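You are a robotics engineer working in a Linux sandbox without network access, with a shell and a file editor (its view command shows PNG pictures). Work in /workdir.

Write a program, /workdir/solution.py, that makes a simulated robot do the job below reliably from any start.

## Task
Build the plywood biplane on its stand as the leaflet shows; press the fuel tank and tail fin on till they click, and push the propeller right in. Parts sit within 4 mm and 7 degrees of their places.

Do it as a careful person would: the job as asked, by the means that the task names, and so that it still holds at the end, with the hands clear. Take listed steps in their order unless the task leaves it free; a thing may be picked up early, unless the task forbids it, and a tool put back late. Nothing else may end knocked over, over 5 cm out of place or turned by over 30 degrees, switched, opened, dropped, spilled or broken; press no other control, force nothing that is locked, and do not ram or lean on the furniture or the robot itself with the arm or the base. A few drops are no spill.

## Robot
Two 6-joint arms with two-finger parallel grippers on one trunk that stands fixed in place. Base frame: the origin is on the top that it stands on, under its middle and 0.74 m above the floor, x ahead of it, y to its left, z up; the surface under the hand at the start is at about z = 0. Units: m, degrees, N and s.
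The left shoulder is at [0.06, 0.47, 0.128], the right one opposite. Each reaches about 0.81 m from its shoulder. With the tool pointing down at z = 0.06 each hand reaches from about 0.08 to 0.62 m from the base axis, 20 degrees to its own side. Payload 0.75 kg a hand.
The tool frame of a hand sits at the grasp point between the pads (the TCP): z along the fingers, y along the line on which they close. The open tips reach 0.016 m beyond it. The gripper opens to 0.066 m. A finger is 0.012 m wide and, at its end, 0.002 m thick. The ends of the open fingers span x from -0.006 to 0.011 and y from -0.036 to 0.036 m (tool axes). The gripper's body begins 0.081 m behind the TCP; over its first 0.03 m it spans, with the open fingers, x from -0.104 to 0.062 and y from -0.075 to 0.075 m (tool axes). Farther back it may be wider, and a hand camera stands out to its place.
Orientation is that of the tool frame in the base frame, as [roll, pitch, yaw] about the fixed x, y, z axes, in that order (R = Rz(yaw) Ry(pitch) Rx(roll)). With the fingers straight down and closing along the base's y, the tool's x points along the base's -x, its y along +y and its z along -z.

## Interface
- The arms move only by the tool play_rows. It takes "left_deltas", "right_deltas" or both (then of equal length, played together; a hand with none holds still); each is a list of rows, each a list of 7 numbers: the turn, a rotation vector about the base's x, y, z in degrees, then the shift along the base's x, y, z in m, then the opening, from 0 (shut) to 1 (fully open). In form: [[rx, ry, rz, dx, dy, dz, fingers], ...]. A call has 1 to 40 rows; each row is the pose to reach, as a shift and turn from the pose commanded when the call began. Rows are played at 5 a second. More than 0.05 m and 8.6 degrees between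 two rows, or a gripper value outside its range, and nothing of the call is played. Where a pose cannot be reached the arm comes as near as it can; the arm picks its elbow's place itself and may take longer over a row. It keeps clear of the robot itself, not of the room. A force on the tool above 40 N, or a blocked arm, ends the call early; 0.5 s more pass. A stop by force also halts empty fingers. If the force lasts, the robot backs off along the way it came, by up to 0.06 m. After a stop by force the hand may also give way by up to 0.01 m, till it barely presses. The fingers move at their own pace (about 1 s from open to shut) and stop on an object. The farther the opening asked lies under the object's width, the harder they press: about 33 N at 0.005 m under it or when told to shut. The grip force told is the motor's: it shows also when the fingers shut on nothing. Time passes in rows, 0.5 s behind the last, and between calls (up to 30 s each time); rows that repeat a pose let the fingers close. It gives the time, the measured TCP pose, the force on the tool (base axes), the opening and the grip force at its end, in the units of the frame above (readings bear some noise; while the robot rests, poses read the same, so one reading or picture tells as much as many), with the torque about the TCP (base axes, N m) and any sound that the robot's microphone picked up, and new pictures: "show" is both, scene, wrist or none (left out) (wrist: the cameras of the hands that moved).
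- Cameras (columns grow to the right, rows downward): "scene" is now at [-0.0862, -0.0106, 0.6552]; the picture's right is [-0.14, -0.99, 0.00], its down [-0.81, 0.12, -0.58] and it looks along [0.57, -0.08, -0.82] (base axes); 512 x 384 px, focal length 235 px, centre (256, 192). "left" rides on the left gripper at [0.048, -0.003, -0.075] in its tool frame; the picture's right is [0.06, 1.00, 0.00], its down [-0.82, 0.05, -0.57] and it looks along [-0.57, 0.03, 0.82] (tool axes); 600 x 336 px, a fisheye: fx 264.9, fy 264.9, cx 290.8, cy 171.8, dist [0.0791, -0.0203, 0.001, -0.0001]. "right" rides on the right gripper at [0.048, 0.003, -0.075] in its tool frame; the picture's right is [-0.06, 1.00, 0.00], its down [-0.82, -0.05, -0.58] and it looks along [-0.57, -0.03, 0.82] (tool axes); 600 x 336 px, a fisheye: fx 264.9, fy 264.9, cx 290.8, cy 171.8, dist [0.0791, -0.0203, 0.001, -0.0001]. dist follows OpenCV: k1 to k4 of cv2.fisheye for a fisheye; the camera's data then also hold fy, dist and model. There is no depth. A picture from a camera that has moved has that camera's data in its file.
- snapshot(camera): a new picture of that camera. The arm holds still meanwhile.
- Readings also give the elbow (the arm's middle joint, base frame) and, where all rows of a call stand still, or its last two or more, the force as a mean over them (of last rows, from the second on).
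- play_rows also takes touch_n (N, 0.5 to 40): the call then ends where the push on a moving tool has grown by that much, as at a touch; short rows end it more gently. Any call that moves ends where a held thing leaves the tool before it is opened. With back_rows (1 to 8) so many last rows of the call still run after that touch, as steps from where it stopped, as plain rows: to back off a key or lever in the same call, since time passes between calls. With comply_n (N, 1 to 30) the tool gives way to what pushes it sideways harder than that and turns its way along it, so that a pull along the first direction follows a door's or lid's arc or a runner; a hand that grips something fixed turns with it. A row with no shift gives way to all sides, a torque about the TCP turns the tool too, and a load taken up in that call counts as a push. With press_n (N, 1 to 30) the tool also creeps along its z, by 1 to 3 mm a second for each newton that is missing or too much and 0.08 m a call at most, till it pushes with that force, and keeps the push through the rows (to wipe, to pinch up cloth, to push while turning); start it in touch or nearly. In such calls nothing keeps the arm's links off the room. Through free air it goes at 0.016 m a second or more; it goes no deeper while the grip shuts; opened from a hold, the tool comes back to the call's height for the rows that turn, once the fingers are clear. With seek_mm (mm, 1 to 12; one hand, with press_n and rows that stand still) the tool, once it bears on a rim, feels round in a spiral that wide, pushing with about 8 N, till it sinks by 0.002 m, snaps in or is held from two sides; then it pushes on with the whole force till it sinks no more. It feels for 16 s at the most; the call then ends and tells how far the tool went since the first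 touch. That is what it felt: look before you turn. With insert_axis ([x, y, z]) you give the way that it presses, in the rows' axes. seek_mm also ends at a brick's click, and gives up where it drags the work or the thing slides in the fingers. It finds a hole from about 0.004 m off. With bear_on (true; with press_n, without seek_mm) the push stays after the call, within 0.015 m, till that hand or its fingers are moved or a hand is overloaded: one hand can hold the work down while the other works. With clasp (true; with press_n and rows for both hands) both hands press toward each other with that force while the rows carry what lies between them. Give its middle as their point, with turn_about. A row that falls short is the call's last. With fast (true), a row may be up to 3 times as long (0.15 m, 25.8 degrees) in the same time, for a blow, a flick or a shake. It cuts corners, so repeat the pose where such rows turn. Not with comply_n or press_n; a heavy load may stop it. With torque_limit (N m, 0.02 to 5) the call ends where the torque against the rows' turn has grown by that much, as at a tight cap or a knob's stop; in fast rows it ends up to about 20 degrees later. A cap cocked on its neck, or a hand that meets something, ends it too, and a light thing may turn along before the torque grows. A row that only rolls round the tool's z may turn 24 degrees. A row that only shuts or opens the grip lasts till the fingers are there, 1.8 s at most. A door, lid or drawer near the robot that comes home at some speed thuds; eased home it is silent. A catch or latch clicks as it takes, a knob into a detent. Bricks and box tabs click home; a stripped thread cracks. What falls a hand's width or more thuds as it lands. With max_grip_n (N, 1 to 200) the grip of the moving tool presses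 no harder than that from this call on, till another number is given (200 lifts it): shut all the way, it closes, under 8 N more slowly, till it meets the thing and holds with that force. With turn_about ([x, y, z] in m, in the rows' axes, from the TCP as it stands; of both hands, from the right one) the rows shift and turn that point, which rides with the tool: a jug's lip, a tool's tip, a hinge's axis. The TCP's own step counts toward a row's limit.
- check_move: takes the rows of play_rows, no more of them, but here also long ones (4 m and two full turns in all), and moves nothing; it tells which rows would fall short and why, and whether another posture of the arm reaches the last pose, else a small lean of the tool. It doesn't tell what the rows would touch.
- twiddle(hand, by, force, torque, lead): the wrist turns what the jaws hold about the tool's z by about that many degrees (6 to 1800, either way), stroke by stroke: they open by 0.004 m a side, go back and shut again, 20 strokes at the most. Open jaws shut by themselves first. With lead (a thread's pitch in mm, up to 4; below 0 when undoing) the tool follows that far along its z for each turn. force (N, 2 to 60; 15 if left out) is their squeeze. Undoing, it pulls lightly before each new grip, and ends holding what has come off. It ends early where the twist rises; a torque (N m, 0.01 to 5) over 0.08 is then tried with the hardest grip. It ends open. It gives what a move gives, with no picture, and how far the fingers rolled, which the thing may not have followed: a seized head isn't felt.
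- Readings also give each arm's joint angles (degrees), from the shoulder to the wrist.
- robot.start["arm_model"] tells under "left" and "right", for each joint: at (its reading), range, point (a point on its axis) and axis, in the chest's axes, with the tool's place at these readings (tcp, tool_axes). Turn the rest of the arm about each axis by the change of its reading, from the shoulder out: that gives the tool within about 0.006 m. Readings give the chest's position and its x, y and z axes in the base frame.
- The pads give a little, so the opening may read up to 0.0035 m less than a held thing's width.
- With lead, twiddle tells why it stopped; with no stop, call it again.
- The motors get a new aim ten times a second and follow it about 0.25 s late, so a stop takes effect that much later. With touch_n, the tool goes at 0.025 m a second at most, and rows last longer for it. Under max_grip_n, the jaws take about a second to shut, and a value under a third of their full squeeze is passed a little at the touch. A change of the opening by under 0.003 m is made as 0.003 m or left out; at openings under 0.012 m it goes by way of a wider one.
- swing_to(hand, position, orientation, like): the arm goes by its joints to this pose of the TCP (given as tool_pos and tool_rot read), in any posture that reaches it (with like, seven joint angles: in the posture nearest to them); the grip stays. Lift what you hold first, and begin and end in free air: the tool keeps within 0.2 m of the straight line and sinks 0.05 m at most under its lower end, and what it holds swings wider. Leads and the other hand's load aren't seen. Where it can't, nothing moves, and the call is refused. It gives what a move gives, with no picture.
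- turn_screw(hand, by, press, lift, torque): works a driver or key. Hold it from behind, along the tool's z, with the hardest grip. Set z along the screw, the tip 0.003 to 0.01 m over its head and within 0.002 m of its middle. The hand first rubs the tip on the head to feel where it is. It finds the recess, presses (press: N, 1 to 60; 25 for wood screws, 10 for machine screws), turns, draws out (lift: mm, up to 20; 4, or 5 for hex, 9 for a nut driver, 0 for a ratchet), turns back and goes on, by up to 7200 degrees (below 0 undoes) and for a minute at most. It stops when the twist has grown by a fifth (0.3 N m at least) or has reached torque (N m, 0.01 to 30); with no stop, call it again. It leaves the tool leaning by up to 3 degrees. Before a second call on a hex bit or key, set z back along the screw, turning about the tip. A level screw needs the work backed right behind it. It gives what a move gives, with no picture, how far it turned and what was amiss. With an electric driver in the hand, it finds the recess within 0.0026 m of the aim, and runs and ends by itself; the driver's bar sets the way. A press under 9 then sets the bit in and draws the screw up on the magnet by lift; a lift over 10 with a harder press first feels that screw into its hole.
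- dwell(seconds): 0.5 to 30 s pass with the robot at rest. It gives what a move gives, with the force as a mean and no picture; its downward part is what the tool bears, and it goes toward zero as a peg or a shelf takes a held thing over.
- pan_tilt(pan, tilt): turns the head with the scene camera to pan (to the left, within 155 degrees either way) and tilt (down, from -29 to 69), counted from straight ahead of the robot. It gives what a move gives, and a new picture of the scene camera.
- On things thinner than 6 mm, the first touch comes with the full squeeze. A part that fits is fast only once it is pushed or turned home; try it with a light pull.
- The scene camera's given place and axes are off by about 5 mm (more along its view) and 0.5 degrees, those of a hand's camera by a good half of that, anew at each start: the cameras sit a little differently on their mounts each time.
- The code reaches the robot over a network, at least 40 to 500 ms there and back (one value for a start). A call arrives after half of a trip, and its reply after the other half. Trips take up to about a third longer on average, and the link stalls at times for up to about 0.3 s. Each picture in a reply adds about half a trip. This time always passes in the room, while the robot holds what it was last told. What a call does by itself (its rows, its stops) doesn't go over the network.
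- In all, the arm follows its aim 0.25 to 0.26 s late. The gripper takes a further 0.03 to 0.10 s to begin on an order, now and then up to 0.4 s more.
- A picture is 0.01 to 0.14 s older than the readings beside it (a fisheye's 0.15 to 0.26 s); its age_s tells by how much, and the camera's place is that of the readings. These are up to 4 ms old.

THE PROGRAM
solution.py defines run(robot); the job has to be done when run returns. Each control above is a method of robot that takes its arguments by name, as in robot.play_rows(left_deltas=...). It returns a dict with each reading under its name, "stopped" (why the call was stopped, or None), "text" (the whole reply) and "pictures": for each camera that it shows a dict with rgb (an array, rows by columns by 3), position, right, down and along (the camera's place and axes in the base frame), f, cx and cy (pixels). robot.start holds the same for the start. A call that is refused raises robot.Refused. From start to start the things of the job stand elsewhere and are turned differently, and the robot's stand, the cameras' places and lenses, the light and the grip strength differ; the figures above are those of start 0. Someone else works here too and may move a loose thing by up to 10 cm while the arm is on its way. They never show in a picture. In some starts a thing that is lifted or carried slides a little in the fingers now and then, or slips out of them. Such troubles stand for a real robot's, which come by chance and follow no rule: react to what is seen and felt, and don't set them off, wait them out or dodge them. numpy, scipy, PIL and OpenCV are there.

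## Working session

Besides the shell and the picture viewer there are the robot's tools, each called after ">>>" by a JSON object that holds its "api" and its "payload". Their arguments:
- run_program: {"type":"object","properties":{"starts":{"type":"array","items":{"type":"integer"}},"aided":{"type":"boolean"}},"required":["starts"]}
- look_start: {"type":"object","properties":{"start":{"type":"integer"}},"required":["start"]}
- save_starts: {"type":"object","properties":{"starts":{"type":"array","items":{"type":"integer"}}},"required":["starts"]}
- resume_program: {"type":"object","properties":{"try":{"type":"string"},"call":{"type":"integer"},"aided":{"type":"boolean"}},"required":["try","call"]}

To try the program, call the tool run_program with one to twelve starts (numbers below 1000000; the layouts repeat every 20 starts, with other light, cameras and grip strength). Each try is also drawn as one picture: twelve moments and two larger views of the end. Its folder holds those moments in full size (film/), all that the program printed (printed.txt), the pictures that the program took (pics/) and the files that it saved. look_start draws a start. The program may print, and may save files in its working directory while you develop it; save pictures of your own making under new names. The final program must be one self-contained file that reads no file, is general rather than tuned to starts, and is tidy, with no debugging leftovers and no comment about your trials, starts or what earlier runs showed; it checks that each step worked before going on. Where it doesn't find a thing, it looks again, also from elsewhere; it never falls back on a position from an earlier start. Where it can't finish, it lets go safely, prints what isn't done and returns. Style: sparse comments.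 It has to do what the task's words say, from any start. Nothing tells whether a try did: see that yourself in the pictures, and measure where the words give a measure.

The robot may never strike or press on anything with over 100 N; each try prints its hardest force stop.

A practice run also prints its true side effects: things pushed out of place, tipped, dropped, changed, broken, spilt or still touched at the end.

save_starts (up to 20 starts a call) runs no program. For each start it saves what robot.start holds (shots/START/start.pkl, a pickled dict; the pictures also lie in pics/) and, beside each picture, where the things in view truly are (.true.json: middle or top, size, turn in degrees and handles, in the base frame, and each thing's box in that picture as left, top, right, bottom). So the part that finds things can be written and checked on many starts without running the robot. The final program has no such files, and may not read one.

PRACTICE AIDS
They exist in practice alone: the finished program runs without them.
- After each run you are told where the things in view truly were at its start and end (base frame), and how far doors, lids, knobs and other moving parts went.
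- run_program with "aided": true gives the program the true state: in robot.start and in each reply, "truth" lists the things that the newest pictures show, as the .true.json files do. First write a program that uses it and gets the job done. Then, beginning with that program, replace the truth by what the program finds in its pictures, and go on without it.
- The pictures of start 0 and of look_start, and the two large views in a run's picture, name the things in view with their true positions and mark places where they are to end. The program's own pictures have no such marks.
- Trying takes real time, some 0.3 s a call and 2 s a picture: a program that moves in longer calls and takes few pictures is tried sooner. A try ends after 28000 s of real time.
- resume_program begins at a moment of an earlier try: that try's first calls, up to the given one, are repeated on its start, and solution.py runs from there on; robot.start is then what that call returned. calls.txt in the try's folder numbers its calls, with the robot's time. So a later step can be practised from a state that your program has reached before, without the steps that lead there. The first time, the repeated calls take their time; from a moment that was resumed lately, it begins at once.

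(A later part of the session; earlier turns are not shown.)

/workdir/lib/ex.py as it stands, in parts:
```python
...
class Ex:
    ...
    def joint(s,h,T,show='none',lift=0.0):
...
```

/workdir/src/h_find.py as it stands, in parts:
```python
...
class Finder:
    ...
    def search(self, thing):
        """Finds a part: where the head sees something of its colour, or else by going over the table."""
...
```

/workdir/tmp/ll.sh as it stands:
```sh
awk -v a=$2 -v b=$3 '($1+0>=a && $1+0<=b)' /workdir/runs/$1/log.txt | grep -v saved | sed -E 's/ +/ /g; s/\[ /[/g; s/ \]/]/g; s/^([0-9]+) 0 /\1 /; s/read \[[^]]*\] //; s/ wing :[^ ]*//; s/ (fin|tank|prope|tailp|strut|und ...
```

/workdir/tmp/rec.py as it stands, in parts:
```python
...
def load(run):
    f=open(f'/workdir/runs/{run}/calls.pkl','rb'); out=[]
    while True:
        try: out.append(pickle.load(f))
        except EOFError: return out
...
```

View /workdir/tmp/o.png

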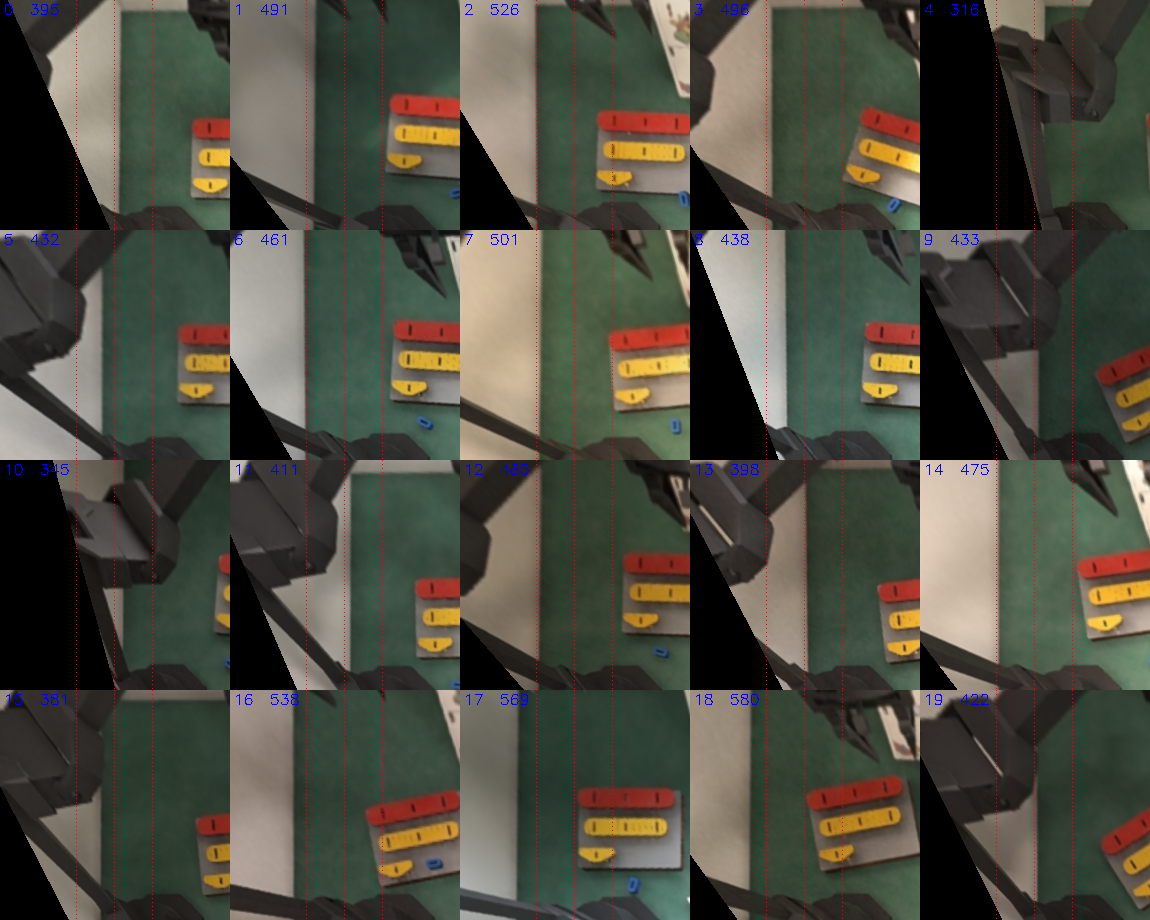

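```bash
cd /workdir; export OMP_NUM_THREADS=1; cat > tmp/q.py <<'E'
from sag import *
import re
np.set_printoptions(precision=0,suppress=True,linewidth=200)
out=pickle.load(open('/workdir/runs/024_start2/cm.pkl','rb')); k=0
for side,P,text in out:
    m=re.search(r'\(row (\d+): (joint[^;]*); short by ([^;)]*)',text)
    if m and k<5: i=int(m.group(1))-1; k+=1; print(side,i,ik(side,P[i-1])/DEG,ik(side,P[i])/DEG,m.group(3))
C=load('023_start3'); D=[d for d in pickle.load(open('sag.pkl','rb')) if d['run']=='023_start3' and 186<d['n']<200]
for d in D: print(d['n'],d['side'],d['qc']/DEG,d['q']/DEG)
print(C[196][2]['left_joint angles'],np.array(C[196][1]['left_deltas'][0])*[1,1,1,1e3,1e3,1e3,1])
E
cd tmp; python3 q.py; W=170 bash ll.sh 023_start3 180 200 | grep -v look
```

```text
left 7 [-59.   8. 114.  18.  66. 110.] [-63.  10. 117.  20.  63. 130.] 0.007 m and 53.0 degrees
right 6 [  59.    5.  117.   16.   60. -111.] [  65.    7.  120.   19.   55. -134.] 0.009 m and 54.0 degrees
left 7 [-44.  16. 103. -11.  82. 136.] [-46.  20. 104. -12.  81. 159.] 0.003 m and 29.0 degrees
right 7 [ 84.   9.  99. -16.  92. -80.] [ 92.  12.  99. -18.  93. -96.] 0.012 m and 91.0 degrees
left 7 [-76. -13. 135.  -3.  31. 107.] [-82. -13. 140.  -4.  23. 126.] 0.006 m and 34.0 degrees
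187 left [-47.  34.  60. -24.  94. 130.] [-47.  37.  56. -26.  98. 129.]
189 left [-47.  34.  61. -24.  93. 130.] [-47.  37.  57. -26.  96. 129.]
190 left [-48.  34.  61. -24.  93. 130.] [-47.  37.  56. -26.  97. 129.]
192 left [-52.  38.  49. -14. 102. 121.] [-52.  42.  43. -16. 107. 120.]
194 left [-57.  47.  32.  -5. 114. 115.] [-57.  55.  18.  -8. 123. 113.]
199 left [-28.  -9.  97.  -1.  92. -31.] [-28.  -8.  97.  -1.  92. -31.]
[56.7, 55.3, 0.0, 14.6, 8.0, 124.6, -113.5] [-1.  1.  0.  2. -3.  9.  0.]
180 stage [0 0 10 0 0 0 0] seen [-5.1 1.9 26.9] rot [1.2 0.7 -0.3] S [308.5 42.3]
182 stage [2.6 -2.6 14. 1. 0. 0. 0.] seen [-1.8 -3.9 23.1] rot [1.5 0. 0.3] S [308.9 42.3]
184 stage [2.6 -2.6 4. 1. 0. 0. 0.] seen [-1.7 -1.6 14.6] rot [1.5 0.1 0.1] S [308.9 42.2]
186 stage [2.6 -2.6 4. 1. 0. 0. 0.] seen [-2.1 -2.6 15.1] rot [1.2 0.4 -0.1] S [308.9 42.3]
188 stage [2.6 -2.6 4. 1. 0. 0. 0.] seen [-2.1 -1.4 14.7] rot [1.4 0.2 -0.3] S [308.9 42.3]
191 stage [-0.6 0.6 -1. 1. -0.2 0.2 -2.] seen [-5.2 2.6 8.7] rot [1.7 0. -0.7] S [308.9 42.3]
191 > withdraw
193 stage [0 0 10 0 0 0 0] seen [-6.2 2.3 27.1] rot [1.1 0.7 -0.5] S [308.8 42.2]
195 stage [-2.6 2.6 14. 1. 0. 0. 0.] seen [-10.3 3.1 26.2] rot [1.3 0.8 -0.] S [309. 42.5]
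196 430 !! play_rows left hand out of reach, approached as far as the arm can: row 1 (row 1: joint 5 at its end (1 is at the shoulder); short by 0.009 m and 1.0 degrees)
196 430 TROUBLE a move ended early: out of reach
196 430 > recover fuselage
```

```bash
cd /workdir && wc -l src/*.py && cat src/a_kin.py src/b_geo.py
```

```text
  135 src/a_kin.py
  161 src/b_geo.py
   78 src/c_parts.py
  343 src/d_world.py
   52 src/e_arm.py
  204 src/f_rig.py
  221 src/g_plan.py
  363 src/h_find.py
  359 src/i_job.py
 1916 total
"""Builds the plywood biplane on its stand.

The edges of known shapes are fitted to the pictures; one filter holds the poses of all things and the
errors of the arms. Grips, hand-overs and paths are planned on that model.
"""
import functools
import itertools

import cv2
import numpy as np
from scipy.spatial import ConvexHull
from scipy.spatial.transform import Rotation

MM, DEG = 1e-3, np.pi / 180
X, Y, Z = np.eye(3)
norm = np.linalg.norm


class Trouble(Exception):
    pass


# ---------------------------------------------------------------- poses and arm kinematics

def rx(a):
    c, s = np.cos(a), np.sin(a)
    return np.array([[1, 0, 0], [0, c, -s], [0, s, c]])


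def ry(a):
    c, s = np.cos(a), np.sin(a)
    return np.array([[c, 0, s], [0, 1, 0], [-s, 0, c]])


def rz(a):
    c, s = np.cos(a), np.sin(a)
    return np.array([[c, -s, 0], [s, c, 0], [0, 0, 1]])


def turn(w):
    return Rotation.from_rotvec(w).as_matrix()


def rotvec(R):
    return Rotation.from_matrix(R).as_rotvec()


def skew(v):
    return np.array([[0, -v[2], v[1]], [v[2], 0, -v[0]], [-v[1], v[0], 0]])


def unit(v):
    return v / (norm(v) + 1e-12)


def pose(R=None, p=(0, 0, 0)):
    T = np.eye(4)
    T[:3, 3] = p
    if R is not None:
        T[:3, :3] = R
    return T


def inv(T):
    return pose(T[:3, :3].T, -T[:3, 3] @ T[:3, :3])


def apply(T, p):
    return p @ T[:3, :3].T + T[:3, 3]


def shifted(T, d):
    return pose(T[:3, :3], T[:3, 3] + d)


def nudged(T, x):
    return pose(turn(x[3:]) @ T[:3, :3], T[:3, 3] + x[:3])


def between(A, B):
    """The shift and turn that lead from A to B."""
    return np.r_[B[:3, 3] - A[:3, 3], rotvec(B[:3, :3] @ A[:3, :3].T)]


def about(p):
    """Takes a small shift and turn about p to the same motion about the origin."""
    A = np.eye(6)
    A[:3, 3:] = skew(p)
    return A


def spread(shift, angle):
    """A covariance from standard deviations in mm and degrees."""
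    return np.diag(np.r_[np.ones(3) * shift * MM, np.ones(3) * angle * DEG] ** 2)


SHOULDER = {'left': np.array([.06, .47, .128]), 'right': np.array([.06, -.47, .128])}
UPPER_ARM, FOREARM, WRIST_TO_TCP = np.array([.05955, 0, .3]), .3, .1998
LOWEST, HIGHEST = np.array([-130, -75, 21, -165, 10, -165]) * DEG, np.array([130, 66, 160, 165, 120, 165]) * DEG
DOWN = np.diag([-1., 1, -1])


def chain(side, q):
    """The tool's pose, and a point on each joint's axis with its direction."""
    s = SHOULDER[side]
    R0 = rz(q[0])
    elbow = s + R0 @ ry(q[1]) @ UPPER_ARM
    R2 = R0 @ ry(q[1] + q[2])
    wrist = elbow + R2[:, 2] * FOREARM
    R4 = R2 @ rz(q[3]) @ ry(q[4])
    T = pose(R4 @ rz(q[5]), wrist + R4[:, 2] * WRIST_TO_TCP)
    return T, np.array([s, s, elbow, wrist, wrist, wrist]), np.array([Z, R0[:, 1], R0[:, 1], R2[:, 2], R4[:, 1], R4[:, 2]])


def fk(side, q):
    return chain(side, q)[0]


def ik(side, T):
    """Joint angles for a pose; beyond its reach the arm is stretched."""
    d = T[:3, 3] - T[:3, 2] * WRIST_TO_TCP - SHOULDER[side]
    upper, offset = norm(UPPER_ARM), np.arctan2(UPPER_ARM[0], UPPER_ARM[2])
    bend = np.arccos(min(max((d @ d - upper ** 2 - FOREARM ** 2) / (2 * upper * FOREARM), -1), 1))
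    q0 = np.arctan2(d[1], d[0])
    q1 = np.arctan2(np.hypot(d[0], d[1]), d[2]) - np.arctan2(FOREARM * np.sin(bend), upper + FOREARM * np.cos(bend)) - offset
    M = (rz(q0) @ ry(q1 + bend + offset)).T @ T[:3, :3]
    return np.array([q0, q1, bend + offset, np.arctan2(M[1, 2], M[0, 2]),
                     np.arctan2(np.hypot(M[0, 2], M[1, 2]), M[2, 2]), np.arctan2(M[2, 1], -M[2, 0])])


def gravity_torques(side, q):
    T, points, axes = chain(side, q)
    masses = [(1, .9, points[1] * .25 + points[2] * .75), (2, .7, points[2] * .4 + points[3] * .6),
              (5, .8, points[3] + T[:3, 2] * .09 - T[:3, 0] * .01)]
    return sum((np.cross(c - points, -9.81 * m * Z) * axes).sum(1) * (np.arange(6) <= j) for j, m, c in masses)
from a_kin import *
# ---------------------------------------------------------------- shapes

# name: colour when lit from above beside the mat's, and the range of its shades
COLOURS = {'mat': ((109, 135, 112), .45, 1.35), 'edge': ((128, 86, 56), .3, 1.6), 'ply': ((208, 182, 138), .33, 1.5),
           'grey': ((165, 157, 150), .5, 1.45), 'green': ((112, 175, 104), .35, 1.4), 'yellow': ((212, 159, 48), .55, 1.5),
           'red': ((159, 53, 42), .4, 1.5), 'white': ((232, 224, 212), .42, 1.5), 'blue': ((74, 118, 172), .25, 1.5),
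           'dark': ((66, 61, 58), .15, 1.6), 'brass': ((150, 112, 45), .3, 1.8)}
MATERIALS = list(COLOURS)
MAT, DARK, GREY, WHITE = map(MATERIALS.index, ('mat', 'dark', 'grey', 'white'))


class Prism:
    """An outline with holes (in mm), drawn out along an axis. Quiet ones only hide and block."""

    def __init__(self, axis, lo, hi, rings, cap, side='edge', quiet=False):
        self.order = {'x': [1, 2, 0], 'y': [0, 2, 1], 'z': [0, 1, 2]}[axis]
        self.back, self.quiet, self.rings = np.argsort(self.order), quiet, []
        for k, ring in enumerate(rings):
            p = np.array(ring, float) * MM
            area = np.sum(p[:, 0] * np.roll(p[:, 1], -1) - p[:, 1] * np.roll(p[:, 0], -1))
            self.rings.append(p if (area > 0) == (k == 0) else p[::-1])
        self.a = np.vstack(self.rings)
        self.e = np.vstack([np.roll(p, -1, 0) - p for p in self.rings])
        self.n = np.c_[self.e[:, ::-1] * [1, -1] / norm(self.e, axis=1)[:, None], np.zeros(len(self.e))]
        self.span = np.array([[*self.a.min(0), lo * MM], [*self.a.max(0), hi * MM]])
        self.box = self.span[:, self.back]
        self.normals = np.vstack([self.n, -Z, Z])[:, self.back]
        self.materials = np.array([MATERIALS.index(m) for m in [side] * len(self.n) + [cap] * 2])

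    def inside(self, p):
        y = p[:, 1:2] - self.a[:, 1]
        crossed = (y >= 0) != (y >= self.e[:, 1])
        return (crossed & (p[:, :1] < self.a[:, 0] + y * self.e[:, 0] / (self.e[:, 1] + 1e-15))).sum(1) % 2 == 1

    def hit(self, o, d):
        """Distance and face for rays from o along d."""
        o, d = o[self.order], d[:, self.order] + 1e-12
        near, far = np.sort((self.span[:, 2:] - o[2]) / d[:, 2], axis=0)
        w = self.a - o[:2]
        facing = d[:, :1] * self.e[:, 1] - d[:, 1:2] * self.e[:, 0] + 1e-18
        t = (w[:, 0] * self.e[:, 1] - w[:, 1] * self.e[:, 0]) / facing
        u = (w[:, 0] * d[:, 1:2] - w[:, 1] * d[:, :1]) / facing
        t[(facing > 0) | (u < 0) | (u > 1) | (t < np.maximum(near, 0)[:, None]) | (t > far[:, None])] = np.inf
        cap = (near > 0) & self.inside(o[:2] + d[:, :2] * near[:, None])
        return np.where(cap, near, t.min(1)), np.where(cap, len(self.n) + (d[:, 2] < 0), t.argmin(1))

    def distance(self, p):
        p = p[:, self.order]
        w = p[:, None, :2] - self.a
        u = np.clip((w * self.e).sum(2) / (self.e ** 2).sum(1), 0, 1)
        flat = np.sqrt(((w - u[..., None] * self.e) ** 2).sum(2).min(1)) * np.where(self.inside(p), -1, 1)
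        along = np.maximum(self.span[0, 2] - p[:, 2], p[:, 2] - self.span[1, 2])
        return np.hypot(np.maximum(flat, 0), np.maximum(along, 0)) + np.minimum(np.maximum(flat, along), 0)

    def edges(self):
        """Rows of start, end and the normals of the two faces that meet there."""
        rows, k, (lo, hi) = [], 0, self.span[:, 2]
        for ring in self.rings:
            n = self.n[k:k + len(ring)]
            k += len(ring)
            for i, (p, q) in enumerate(zip(ring, np.roll(ring, -1, 0))):
                rows += [[[*p, lo], [*q, lo], n[i], -Z], [[*p, hi], [*q, hi], n[i], Z], [[*p, lo], [*p, hi], n[i], n[i - 1]]]
        return np.array(rows)[:, :, self.back]


class Hull:
    """The convex body round some points (in mm)."""

    def __init__(self, points, material, quiet=True):
        self.hull, self.quiet = ConvexHull(np.array(points, float) * MM), quiet
        planes = np.unique(self.hull.equations.round(7), axis=0)
        self.normals, self.offsets = planes[:, :3], planes[:, 3]
        self.materials = np.full(len(planes), MATERIALS.index(material))
        self.box = np.array([self.hull.min_bound, self.hull.max_bound])

    def hit(self, o, d):
        facing = d @ self.normals.T + 1e-15
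        t = -(self.normals @ o + self.offsets) / facing
        enter, leave = np.where(facing < 0, t, -np.inf), np.where(facing > 0, t, np.inf).min(1)
        near = enter.max(1)
        return np.where((near > 0) & (near < leave), near, np.inf), enter.argmax(1)

    def distance(self, p):
        return (p @ self.normals.T + self.offsets).max(1)

    def edges(self):
        h, n = self.hull, self.hull.equations[:, :3]
        return np.array([[*h.points[np.delete(h.simplices[i], k)], n[i], n[j]]
                         for i, row in enumerate(h.neighbors) for k, j in enumerate(row) if i < j and n[i] @ n[j] < .9999])


def along_edges(lines, step):
    length = norm(lines[:, 1] - lines[:, 0], axis=1)
    count = np.maximum(np.round(length / step), 1).astype(int)
    which = np.repeat(np.arange(len(count)), count)
    u = np.concatenate([(np.arange(c) + .5) / c for c in count])[:, None]
    return which, lines[which, 0] * (1 - u) + lines[which, 1] * u, (length / count)[which]


class Shape:
    def __init__(self, *pieces, step=4 * MM):
        self.pieces = pieces
        self.boxes = np.array([p.box for p in pieces])
        self.lo, self.hi = self.boxes[:, 0].min(0), self.boxes[:, 1].max(0)
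        self.mid, self.radius = (self.lo + self.hi) / 2, norm(self.hi - self.lo) / 2
        self.materials, self.area = np.unique(np.concatenate([p.materials for p in pieces])), np.prod(np.sort(self.hi - self.lo)[1:])
        lines = np.vstack([p.edges() for p in pieces])
        self.corners = np.unique(lines[:, :2].reshape(-1, 3), axis=0)
        self.skin = np.vstack([self.corners, along_edges(lines[norm(lines[:, 1] - lines[:, 0], axis=1) > step * 1.2], step)[1]])
        shown = np.concatenate([np.full(len(p.edges()), not p.quiet) for p in pieces])
        self.lines = lines[shown] if shown.any() else lines[:1]
        self.line, self.p, self.gap = along_edges(self.lines, 1.2 * MM)
        a, b, self.n1, self.n2 = self.lines[self.line].transpose(1, 0, 2)
        self.t = (b - a) / norm(b - a, axis=1)[:, None]
        self.crease = (self.n1 * self.n2).sum(1) < .75

    def nearest(self, p, limit):
        """The least distance of the points, if it is under the limit."""
        p = p[((p > self.lo - limit) & (p < self.hi + limit)).all(1)]
        for piece in self.pieces if len(p) else ():
            near = p[((p > piece.box[0] - max(limit, 0)) & (p < piece.box[1] + max(limit, 0))).all(1)]
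            if len(near):
                limit = min(limit, piece.distance(near).min())
        return limit


def gap(first, second, limit):
    """The least distance between two lists of (shape, pose), if it is under the limit."""
    for a, A in first:
        centre = apply(A, a.mid)
        for b, B in second:
            local = (centre - B[:3, 3]) @ B[:3, :3]
            if norm(np.maximum(np.maximum(b.lo - local, local - b.hi), 0)) < a.radius + limit:
                M = inv(B) @ A
                limit = a.nearest(apply(inv(M), b.skin), b.nearest(apply(M, a.skin), limit))
    return limit


def cast(bodies, o, d, floor=True):
    """First hits of rays on (shape, pose) pairs or the table: distance, body, face, material, normal."""
    t = np.where((d[:, 2] < -1e-3) & floor, -o[2] / np.minimum(d[:, 2], -1e-3), 9.)
    body, face, material = np.full(len(d), -1), np.zeros(len(d), int), np.full(len(d), MAT)
    normal = np.tile(Z, (len(d), 1))
    for i, (shape, T) in enumerate(bodies):
        c = apply(T, shape.mid) - o
        some = np.flatnonzero(c @ c - np.maximum(d @ c, 0) ** 2 < shape.radius ** 2)
        if not len(some):
            continue
        start, way = (o - T[:3, 3]) @ T[:3, :3], d[some] @ T[:3, :3]
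        over = np.ascontiguousarray(1 / (way.T + 1e-12))
        for j, piece in enumerate(shape.pieces):
            t0, t1 = (piece.box - start)[..., None] * over
            k = np.flatnonzero(np.maximum(np.minimum(t0, t1).max(0), 0) < np.minimum(np.maximum(t0, t1).min(0), t[some]) + 1e-9)
            if len(k):
                far, f = piece.hit(start, way[k])
                first = far < t[some[k]]
                k, f = some[k[first]], f[first]
                t[k], body[k], face[k] = far[first], i, (i + 1) * 10000 + j * 100 + f
                material[k], normal[k] = piece.materials[f], piece.normals[f] @ T[:3, :3].T
    return t, body, face, material, normal
```

```bash
cd /workdir && cat src/c_parts.py src/d_world.py
```

```text
from b_geo import *
# ---------------------------------------------------------------- the kit (mm; x along the span, y to the tail, z up)

def rect(w, h, x=0, y=0):
    return [(x - w / 2, y - h / 2), (x + w / 2, y - h / 2), (x + w / 2, y + h / 2), (x - w / 2, y + h / 2)]


def rounded(w, h, r, y=0, steps=3):
    return [(sx * (w / 2 - r) + r * np.cos(a), y + sy * (h / 2 - r) + r * np.sin(a))
            for k, (sx, sy) in enumerate([(1, 1), (-1, 1), (-1, -1), (1, -1)]) for a in (k + np.arange(steps + 1) / steps) * np.pi / 2]


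def disc(r, steps, y):
    return [(r * np.cos(a), y + r * np.sin(a)) for a in np.arange(steps) * 2 * np.pi / steps]


def mirrored(half):
    return half + [(-x, y) for x, y in half[::-1] if x]


def tab(a, b, top):
    return [(a, top - 1.25), (a + 1.25, top), (b - 1.25, top), (b, top - 1.25)]


def block(x, y, z, material='dark'):
    return Hull([(a, b, c) for a in x for b in y for c in z], material)


def wing(span, chord, corner, colour):
    slots = [rect(SLOT, 20), rect(SLOT, 26, 78), rect(SLOT, 26, -78)]
    return Shape(Prism('z', 0, 6, [rounded(span, chord, corner), *slots], colour))


def finger(sign):
    blade = [(x, sign * y, z) for x, y, z in [(-.9, 0, 16), (8.9, 0, 16), (8.9, 2, 16), (-.9, 2, 16),
                                              (-19.6, 5.2, -37), (20.8, 5.2, -37), (20.8, 20.4, -37), (-19.6, 20.4, -37)]]
    knuckle = [(x, sign * y, z) for x, z in [(-19, -37), (22, -37), (29, -43), (30, -52), (25, -60), (22, -82), (-22, -82), (-26, -58)] for y in (5.5, 24)]
    shape = Shape(Hull(blade, 'dark', quiet=False), Hull(knuckle, 'dark'))
    shape.crease[:] = False
    return shape


SLOT = 6.3
BLADE = [(0, 0), (5, 1.35), (8.3, 4), (22, 2), (38, 5), (42, 10), (38, 15), (22, 18), (8.3, 16), (5, 18.65), (0, 20)]
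SHAPES = {
    'stand': Shape(Prism('z', 1.8, 20, [rounded(124, 184, 14), rect(24.2, SLOT, 0, -26)], 'green'),
                   Prism('x', -6, 6, [[(60, 20), (82, 20), (77, 82), (65, 82)]], 'green')),
    'wing board': Shape(Prism('z', 0, 16, [rounded(260, 200, 6)], 'grey')),
    'fuselage board': Shape(Prism('z', 0, 16, [rounded(250, 190, 6), rect(24, 6, -66, -48), rect(6, 26, 16.5, -46), rect(6, 26, 54.5, -46)], 'grey'),
                            Prism('x', 76, 90, [[(-40, 16), (-20, 16), (-20, 50), (-26, 50), (-26, 40), (-34, 40), (-34, 50), (-40, 50)]], 'ply', quiet=True),
                            block((93, 105), (-36, -24), (16, 33), 'ply'), block((-54, -34), (49, 55), (16, 29), 'ply'),
                            block((45, 61), (44, 60), (16, 33), 'ply')),
    'leaflet': Shape(Prism('x', -210, 210, [[(-96, 0), (96, 0), (70, 265), (60, 265)]], 'white', 'white'), step=15 * MM),
    'undercarriage': Shape(
        Prism('y', -3, 3, [mirrored([(12, 0), (12, 12), (17, 12), (17, 23), (38, 23), (38, 33), (13.4, 46)]), [(-15.4, 31), (15.4, 31), (0, 40.3)]], 'ply'),
        Prism('z', 46, 52, [rounded(30, 36, 3.2, steps=2)], 'ply'),
        Prism('x', -3, 3, [[(-10, 52), *tab(-10, 10, 71), (10, 52)]], 'ply'),
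        *[Prism('x', x, x + 6, [disc(15, 20, 28)], 'dark', 'dark') for x in (38, -44)],
        *[Prism('x', x, x + 2, [disc(5, 8, 28)], 'red', quiet=True) for x in (44, -46)]),
    'lower wing': wing(204, 42, 17, 'yellow'),
    'upper wing': wing(240, 48, 20.5, 'red'),
    'fuselage': Shape(
        Prism('x', -9.25, 9.25, [[(-83.5, 28.7), (-72.8, 34.7), (-2.9, 34.7), (1.1, 25.7), (17.1, 25.7), (21.1, 32.7), (49.2, 25.7), (83.2, 25.7),
                                  (83.2, 16), (58, 16), (1.5, 0), (-61.5, 0), (-74.8, 2), (-83.5, 9.8)]], 'red'),
        Prism('x', -3, 3, [[(-50.5, 34.7), (-45, 51.9), (-38.9, 51.9), *tab(-38.9, -18.9, 70), (-18.9, 51.9), (-12.8, 51.9), (-7.2, 34.7)]], 'ply'),
        Prism('x', -3, 3, [[(60.1, 25.7), *tab(60.1, 76.1, 43.7), (76.1, 25.7)]], 'ply')),
    'strut': Shape(Prism('x', -3, 3, [mirrored([(11.8, 0), (13, 1.2), (13, 6), (18, 6), (18, 16.5), (6, 32), (18, 47.5), (18, 58), (13, 58), (13, 62.8), (11.8, 64)]),
                                      [(-10, 51.8), (10, 51.8), (0, 37)], [(-10, 12.2), (10, 12.2), (0, 27)]], 'ply')),
    'tailplane': Shape(Prism('z', 0, 6, [mirrored([(9.2, -17), (40, -1), (44, 7), (40, 17)]), rect(SLOT, 16)], 'yellow')),
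    'tank': Shape(Prism('z', 0, 12.8, [rounded(20, 36, 6.5), rect(SLOT, 20)], 'blue', 'blue')),
    'fin': Shape(Prism('z', 0, 12.9, [rounded(16, 28, 3, -1.2, 2), rect(SLOT, 16, 0, -1.2)], 'white', 'white'),
                 Prism('x', -3, 3, [[(-13.9, 12.9), (1.9, 41), (10.9, 42.8), (15.8, 35.8), (12.7, 12.9)]], 'white', 'white')),
    'propeller': Shape(Prism('y', -11.5, -5.5, [mirrored(BLADE)], 'edge'), Prism('y', -5.5, 17, [disc(3, 12, 10)], 'brass', 'brass'),
                       Hull([(x, y, z) for r, y in ((8, -11.5), (7, -14), (3, -17.5)) for x, z in disc(r, 10, 10)], 'red')),
}
FINGERS, PAD = (finger(1), finger(-1)), np.array([4, 0, 12]) * MM
PALM = Shape(block((-26, 26), (-76, 76), (-112, -81)), block((-30, 30), (-30, 30), (-200, -112)),
             block((-105, -26), (-26, 26), (-135, -72)), block((26, 63), (-14, 14), (-95, -76)), step=8 * MM)
from c_parts import *
# ---------------------------------------------------------------- pictures

def tones(rgb):
    v = np.log(rgb + 8.)
    return np.stack([v[..., 0] - v[..., 1], v[..., 2] - v[..., 1], v.mean(-1)], -1)


LEVELS = tones(np.stack(np.meshgrid(*[((np.arange(40) + .5) / 2.5) ** 2] * 3, indexing='ij'), -1).reshape(-1, 3)).astype(np.float32)


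def colour_table(mat):
    """How unlike each colour is to each material, in a light that gives the mat this colour."""
    table = []
    for colour, darkest, brightest in COLOURS.values():
        shades = np.outer(np.geomspace(darkest, brightest, 9), np.array(colour) * mat / COLOURS['mat'][0])
        glare = np.maximum(shades.max(1, keepdims=True) - 230, 0) * .45 + shades.mean(1, keepdims=True) * .1
        cost = np.inf
        for t in tones(np.minimum(np.vstack([shades, shades + glare]), 255)).astype(np.float32):
            chroma = .045 + .085 * np.hypot(t[0], t[1]) + 2 * np.exp(-t[2])
            bleached = 7 * max(1 - abs(t[0] / tones(mat)[0]) / .7, 0) * (not table)
            cost = np.minimum(cost, (LEVELS - t) ** 2 @ np.float32([chroma ** -2, chroma ** -2, .16 ** -2]) + bleached)
        table.append(cost / 2)
    return np.array(table).T


class Picture:
    def __init__(self, data, camera):
        self.camera, self.lens = camera, data.get('dist')
        self.f, self.c = data['f'], np.array([data['cx'], data['cy']]) - .5
        self.image = cv2.GaussianBlur(np.asarray(data['rgb'], np.float32), (0, 0), .7)
        self.size = np.array(self.image.shape[1::-1])
        some = self.image[::3, ::3].reshape(-1, 3)
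        tone, centre = tones(some), tones(camera.mat)
        for width in (.15, .09, .07):
            mat = (norm(tone[:, :2] - centre[:2], axis=1) < width) & (tone[:, 0] < -.08) & (tone[:, 2] > 4)
            centre = np.median(tone[mat], 0) if mat.any() else centre
        mat = np.percentile(some[mat], 60, axis=0) if mat.sum() > 800 else camera.mat
        if camera.table is None or abs(np.log(mat / camera.mat)).max() > .12:
            camera.mat, camera.table = mat, colour_table(mat)
        self.table = camera.table

    def bend(self, a):
        return a * np.polyval([*self.lens[::-1], 1], a * a)

    def project(self, p):
        if self.lens is None:
            return p[..., :2] / np.maximum(p[..., 2:], 1e-3) * self.f + self.c
        r = np.hypot(p[..., 0], p[..., 1]) + 1e-12
        return p[..., :2] * (self.f * self.bend(np.minimum(np.arctan2(r, p[..., 2]), 1.7)) / r)[..., None] + self.c

    def rays(self, uv):
        v = (uv - self.c) / self.f
        r, angles = norm(v, axis=-1) + 1e-12, np.linspace(0, 1.7, 400)
        a = np.arctan(r) if self.lens is None else np.interp(r, self.bend(angles), angles)
        return np.concatenate([v * (np.sin(a) / r)[..., None], np.cos(a)[..., None]], -1)

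    def within(self, uv, rim=4):
        inside = ((uv > rim) & (uv < self.size - 1 - rim)).all(-1)
        return inside if self.lens is None else inside & (norm(uv - self.c, axis=-1) < 285)

    def sample(self, uv):
        flat = uv.reshape(len(uv), -1, 2).astype(np.float32)
        return cv2.remap(self.image, flat[..., 0], flat[..., 1], cv2.INTER_LINEAR, borderMode=cv2.BORDER_REPLICATE).reshape(*uv.shape[:-1], 3)

    @staticmethod
    def index(rgb):
        return (np.sqrt(rgb) * 2.5).astype(int) @ [1600, 40, 1]


class Outline:
    """Points on the edges of a thing that the camera should see, and the edges that the picture has near them."""

    def __init__(self, picture, view, own, others, centre, spacing=4.):
        bodies, eye, rows = own + others, view[:3, 3], []
        for i, (s, T) in enumerate(own):
            v = (eye - T[:3, 3]) @ T[:3, :3] - s.p
            first, second = (v * s.n1).sum(1) > 0, (v * s.n2).sum(1) > 0
            k = np.flatnonzero((first != second) | (first & s.crease))
            M = inv(view) @ T
            p = apply(M, s.p[k])
            uv, depth = picture.project(p), norm(p, axis=1)
            t = (picture.project(p + 1e-4 * s.t[k] @ M[:3, :3].T) - uv) * 1e4
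            scale = norm(t, axis=1) + 1e-9
            run = np.floor(np.cumsum(scale * s.gap[k]) / spacing)
            m = picture.within(uv) & (p[:, 2] > .005) & (np.diff(run, prepend=0) > 0) & (scale * depth > .25 * picture.f)
            rows.append((p[m], uv[m], (t / scale[:, None])[m], depth[m], s.line[k[m]] + 1000 * i))
        p, uv, t, depth, line = (np.concatenate(c) for c in zip(*rows))
        n = t[:, ::-1] * [1, -1]
        probes = picture.rays(uv[:, None] + n[:, None] * np.array([-2.6, -.15, .15, 2.6])[:, None]).reshape(-1, 3)
        far, body, face, material, normal = (a.reshape(len(p), 4, *a.shape[1:]) for a in cast(bodies, eye, probes @ view[:3, :3].T))
        mine = (body >= 0) & (body < len(own))

        def alike(a, b):
            return (material[:, a] == material[:, b]) & ((normal[:, a] * normal[:, b]).sum(1) > .75)

        m = (far[:, 1:3].min(1) > depth - .8 * MM) & mine[:, 1:3].any(1) & ~alike(1, 2) & ~alike(0, 3)
        m &= ~((material == DARK) & ~mine & (far < depth[:, None])).any(1)
        self.picture, self.count = picture, m.sum()
        self.uv, self.n, self.t, self.depth, self.line = uv[m], n[m], t[m], depth[m], line[m]
        self.material, self.up, self.mine = material[m][:, ::3], normal[m][:, ::3, 2], mine[m][:, ::3]
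        self.clean = (alike(0, 1) & alike(2, 3))[m]
        self.plain = (self.material[:, 0] != self.material[:, 1]) | (abs(self.up[:, 0] - self.up[:, 1]) > .5)
        slope = np.stack([((picture.project(p[m] + 1e-5 * a) - self.uv) * self.n).sum(1) * 1e5 for a in view[:3, :3]], 1)
        self.slope = np.c_[slope, np.cross(apply(view, p[m]) - centre, slope)]

    def search(self, reach):
        s = np.arange(-reach - 2.5, reach + 2.6, .5)
        uv = self.uv[:, None, None] + self.n[:, None, None] * s[:, None, None] + self.t[:, None, None] * np.array([-1.2, 0, 1.2])[:, None]
        rgb = self.picture.sample(uv).mean(2)
        step = rgb[:, 6:-2] - rgb[:, 2:-6]
        size = norm(step, axis=2)
        contrast = size / np.sqrt(rgb[:, 4:-4].mean(2) + 20)
        index, floor = Picture.index(rgb), np.where(self.mine, .1, .4)
        worth = contrast ** 2 / (contrast ** 2 + 1.)
        for side, cut in enumerate((slice(0, -8), slice(8, None))):
            unlike = self.picture.table[index[:, cut], self.material[:, side, None]]
            worth = worth * (floor[:, side, None] + (1 - floor[:, side, None]) / (1 + (unlike / 4) ** 2))
        light = np.log(np.array([np.mean(c[0]) for c in COLOURS.values()])[self.material] * (.55 + .45 * np.maximum(self.up, 0))) @ [-1, 1]
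        worth = np.where(step.sum(2) * light[:, None] < -.4 * abs(step.sum(2)), worth * .3, worth)
        a, b, c = size[:, :-2], size[:, 1:-1], size[:, 2:]
        worth = np.where((b >= a) & (b > c), worth[:, 1:-1], 0)
        place = s[5:-5] + .25 * np.clip((a - c) / np.minimum(a - 2 * b + c, -1e-6), -1, 1)
        best = np.argsort(-worth, axis=1)[:, :2 + int(reach / 6)]
        self.worth, self.place = np.take_along_axis(worth, best, 1), np.take_along_axis(place, best, 1)
        crowd = np.bincount(self.line)[self.line]
        self.weight = np.where(self.clean, 1, .2) / (.3 ** 2 + crowd * (.15 ** 2 + (.07 * MM * self.picture.f / self.depth) ** 2))
        self.vote = np.where(self.clean, 1, .4) * np.where(self.plain, 1, .3)

    def pull(self, motions, radius):
        """For each trial motion and point: how well it finds an edge, and where."""
        w = self.worth * np.exp(-.5 * ((self.place - (motions @ self.slope.T)[..., None]) / radius) ** 2)
        return w.sum(-1), (w * self.place).sum(-1) / (w.sum(-1) + 1e-9)

    def equations(self, motions, radius):
        found, place = self.pull(motions, radius)
        w = found / (found + .15) * (self.weight if radius < 1.5 else self.vote * min(1, 60 / self.count) / radius ** 2)
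        weighted = w[:, None] * self.slope.T
        return weighted @ self.slope, (weighted @ place[..., None])[..., 0]

    def support(self, motions, radius=1.):
        found = self.pull(motions, radius)[0]
        return np.minimum(found / .5, 1) @ self.vote / self.vote.sum()


class Fit:
    """The pose near the expected one at which a thing's edges lie best on the picture's."""

    def __init__(self, picture, own, others, centre, cov):
        view, stiff = picture.camera.pose(), np.linalg.inv(cov)
        noise = np.random.default_rng(0).normal(size=(150, 6)) @ np.linalg.cholesky(cov).T
        self.motion, self.support, self.score, self.count, self.information = np.zeros(6), 0, 0, 0, np.zeros((6, 6))
        for narrowing in (1, .3, .08, .02):
            M = nudged(pose(p=centre), self.motion) @ pose(p=-centre)
            edges = Outline(picture, view, [(s, M @ T) for s, T in own], others, centre + self.motion[:3])
            if edges.count < 12:
                self.support = self.score = self.count = 0
                return
            sigma = narrowing * np.sqrt(((edges.slope @ cov) * edges.slope).sum(1).mean())
            edges.search(np.clip(round(3 * sigma), 3, 45))
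            trials = np.vstack([np.zeros(6), noise[:int(min(150, 6 * sigma ** 2))] * narrowing * 1.2])
            for radius in [*np.geomspace(max(sigma / 2.5, 1.6), 1.6, 2 + int(min(sigma / 2, 4))), 1.1, .9]:
                H, b = edges.equations(trials, radius)
                trials = np.linalg.solve(H + stiff, (b - stiff @ self.motion)[..., None])[..., 0]
                total = trials + self.motion
                score = edges.support(trials, radius) - .15 / min(edges.count, 60) * ((total @ stiff) * total).sum(1)
                keep = np.argsort(-score)[:max(4, len(trials) // 2)]
                trials, H, score = trials[keep], H[keep], score[keep]
            self.motion, self.information, self.count = self.motion + trials[0], H[0], edges.count
            self.support, self.score = edges.support(trials[:1])[0], score[0]
            if abs(edges.slope @ trials[0]).max() < 2.5:
                return


# ---------------------------------------------------------------- what is known of the room

class Thing:
    """Something with an uncertain pose on its parent."""

    def __init__(self, world, name, T, cov, parent=None):
        self.world, self.name, self.T, self.parent = world, name, T, parent
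        self.shape, self.at = SHAPES.get(name), world.add(self, cov)
        self.fit, self.seen, self.found = None, False, True

    def pose(self):
        return self.T if self.parent is None else self.parent.pose() @ self.T

    def centre(self):
        return apply(self.pose(), self.shape.mid)

    def bodies(self):
        return [(self.shape, self.pose())] if self.shape and self.known() else []

    def known(self):
        return self.found and (self.parent is None or self.parent.known())

    def on(self, other):
        return self.parent is not None and (self.parent is other or self.parent.on(other))

    def marks(self, camera):
        """The bodies whose edges this camera is to follow."""
        return self.bodies() if self.name != 'leaflet' else []

    def frame(self):
        return about(self.pose()[:3, 3]) @ np.kron(np.eye(2), np.eye(3) if self.parent is None else self.parent.pose()[:3, :3])

    def jacobian(self):
        J = np.zeros((6, len(self.world.cov))) if self.parent is None else self.parent.jacobian()
        J[:, self.at] += self.frame()
        return J

    def correct(self, x):
        self.T = nudged(self.T, x)

    def loosen(self, cov, frame=None):
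        """Adds uncertainty that is given in the axes of a frame and about its origin."""
        frame = self.pose() if frame is None else frame
        A = np.linalg.solve(self.frame(), about(frame[:3, 3]) @ np.kron(np.eye(2), frame[:3, :3]))
        self.world.cov[self.at, self.at] += A @ cov @ A.T

    def doubt(self):
        """How it may have moved unnoticed: a covariance and its frame."""
        if self.parent is None:
            loose = self.shape.radius < .1 or self.name.endswith('wing')
            return spread(np.array([3, 3, 1 if loose else .01]), np.array([2, 2, 4] if loose else [.02, .02, 1.5])), pose(p=self.pose()[:3, 3])
        if self.parent.shape is None:
            return spread(np.array([1.5, .5, 1.5]), np.array([1.5, 4, 1.5])), self.parent.pose() @ pose(p=PAD)
        return spread(1.5, 2), self.pose()

    def reset(self, T, cov, parent=None):
        self.T, self.parent, P = T, parent, self.world.cov
        P[self.at], P[:, self.at] = 0, 0
        P[self.at, self.at] = cov

    def relax(self, T, cov, keep):
        """Forgets part of what is known of how it lies within its play round T."""
        self.T, P = nudged(T, keep * between(T, self.T)), self.world.cov
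        P[self.at] *= keep
        P[:, self.at] *= keep
        P[self.at, self.at] += (1 - keep ** 2) * cov

    def attach(self, parent, relabel=np.eye(4)):
        T, J, F = self.pose() @ relabel, self.jacobian(), np.eye(len(self.world.cov))
        self.T, self.parent = T if parent is None else inv(parent.pose()) @ T, parent
        F[self.at] = np.linalg.solve(self.frame(), J if parent is None else J - parent.jacobian())
        self.world.cov = F @ self.world.cov @ F.T


class Camera(Thing):
    mat, table = np.array(COLOURS['mat'][0], float), None

    @staticmethod
    def stated(data):
        U, _, V = np.linalg.svd(np.array([data['right'], data['down'], data['along']], float).T)
        return pose(U @ V, data['position'])


class World:
    def __init__(self):
        self.things, self.cov, self.mat = [], np.zeros((0, 0)), np.array([[-.02, -.62], [.67, .56]])

    def add(self, thing, cov):
        n = len(self.cov)
        self.cov = np.pad(self.cov, (0, len(cov)))
        self.cov[n:, n:] = cov
        self.things.append(thing)
        return slice(n, n + len(cov))

    def bodies(self, *without):
        return [b for t in self.things if t not in without for b in t.bodies()]

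    def correct(self, x):
        for thing in self.things:
            thing.correct(x[thing.at])

    def relation(self, thing, other, point):
        """How the errors move one thing against another, about a point."""
        return about(-point) @ (thing.jacobian() - other.jacobian())

    def constrain(self, G, error, cov):
        gain = self.cov @ G.T @ np.linalg.inv(G @ self.cov @ G.T + cov)
        self.correct(gain @ error)
        self.cov = self.cov - gain @ G @ self.cov

    def observe(self, picture, focus=()):
        """Fits the things in view one by one, the surest first, and then all together."""
        camera, queue, seen = picture.camera, [], []
        for thing in self.things:
            thing.fit, thing.seen = None, False
            own = thing.marks(camera)
            if own:
                p = np.vstack([apply(inv(camera.pose()) @ T, s.skin[::3]) for s, T in own])
                uv = picture.project(p)
                uv = uv[picture.within(uv, -15) & (p[:, 2] > 0)]
                extent = np.ptp(uv, axis=0).mean() if len(uv) > 4 else 0
                if extent > (8 if thing in focus else 28):
                    queue.append((thing is not camera.parent, thing in focus and thing.shape.radius < .08, -extent, len(queue), thing))
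        before, moved = self.cov.copy(), np.zeros(len(self.cov))

        def parts(thing):
            own = thing.marks(camera)
            centre = np.mean([apply(T, s.mid) for s, T in own], 0)
            return own, self.bodies(thing), centre, self.relation(thing, camera, centre)

        for *_, thing in sorted(queue):
            own, others, centre, G = parts(thing)
            S = G @ self.cov @ G.T + spread(.03, .02)
            fit = Fit(picture, own, others, centre, S)
            for scale, enough in ((1, .93), (9, .65)) if thing in focus else ():
                if fit.support > enough:
                    break
                calm, (cov, frame) = self.cov.copy(), thing.doubt()
                thing.loosen(cov * scale, frame)
                wider = G @ self.cov @ G.T + spread(.03, .02)
                second = Fit(picture, own, others, centre, wider)
                if second.score > max(fit.score + .05, .5) and second.count > .6 * fit.count:
                    fit, S, before = second, wider, before + self.cov - calm
                else:
                    self.cov = calm
            thing.fit, thing.seen = fit, fit.support > (.45 if thing in focus else .55)
            if thing.seen:
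                gain = self.cov @ G.T @ np.linalg.inv(S)
                self.correct(gain @ fit.motion)
                moved += gain @ fit.motion
                self.cov = self.cov - gain @ (S - np.linalg.inv(np.linalg.inv(S) + fit.information / 3)) @ gain.T
                seen.append(thing)
        rows = []
        for thing in seen:
            own, others, centre, G = parts(thing)
            edges = Outline(picture, camera.pose(), own, others, centre, 3.)
            if edges.count > 10:
                edges.search(3)
                rows.append((edges, G))
        x, gain = np.zeros(len(before)), np.eye(len(before))
        for radius in (1.2, 1., .8, .8):
            H, b = np.zeros_like(before), np.zeros_like(x)
            for edges, G in rows:
                Hk, bk = edges.equations((G @ x)[None], radius)
                H, b = H + G.T @ Hk[0] @ G, b + G.T @ bk[0]
            gain = np.linalg.inv(np.eye(len(x)) + before @ H)
            x = gain @ (before @ b - moved)
        self.correct(x)
        self.cov = (gain @ before + before @ gain.T) / 2
```

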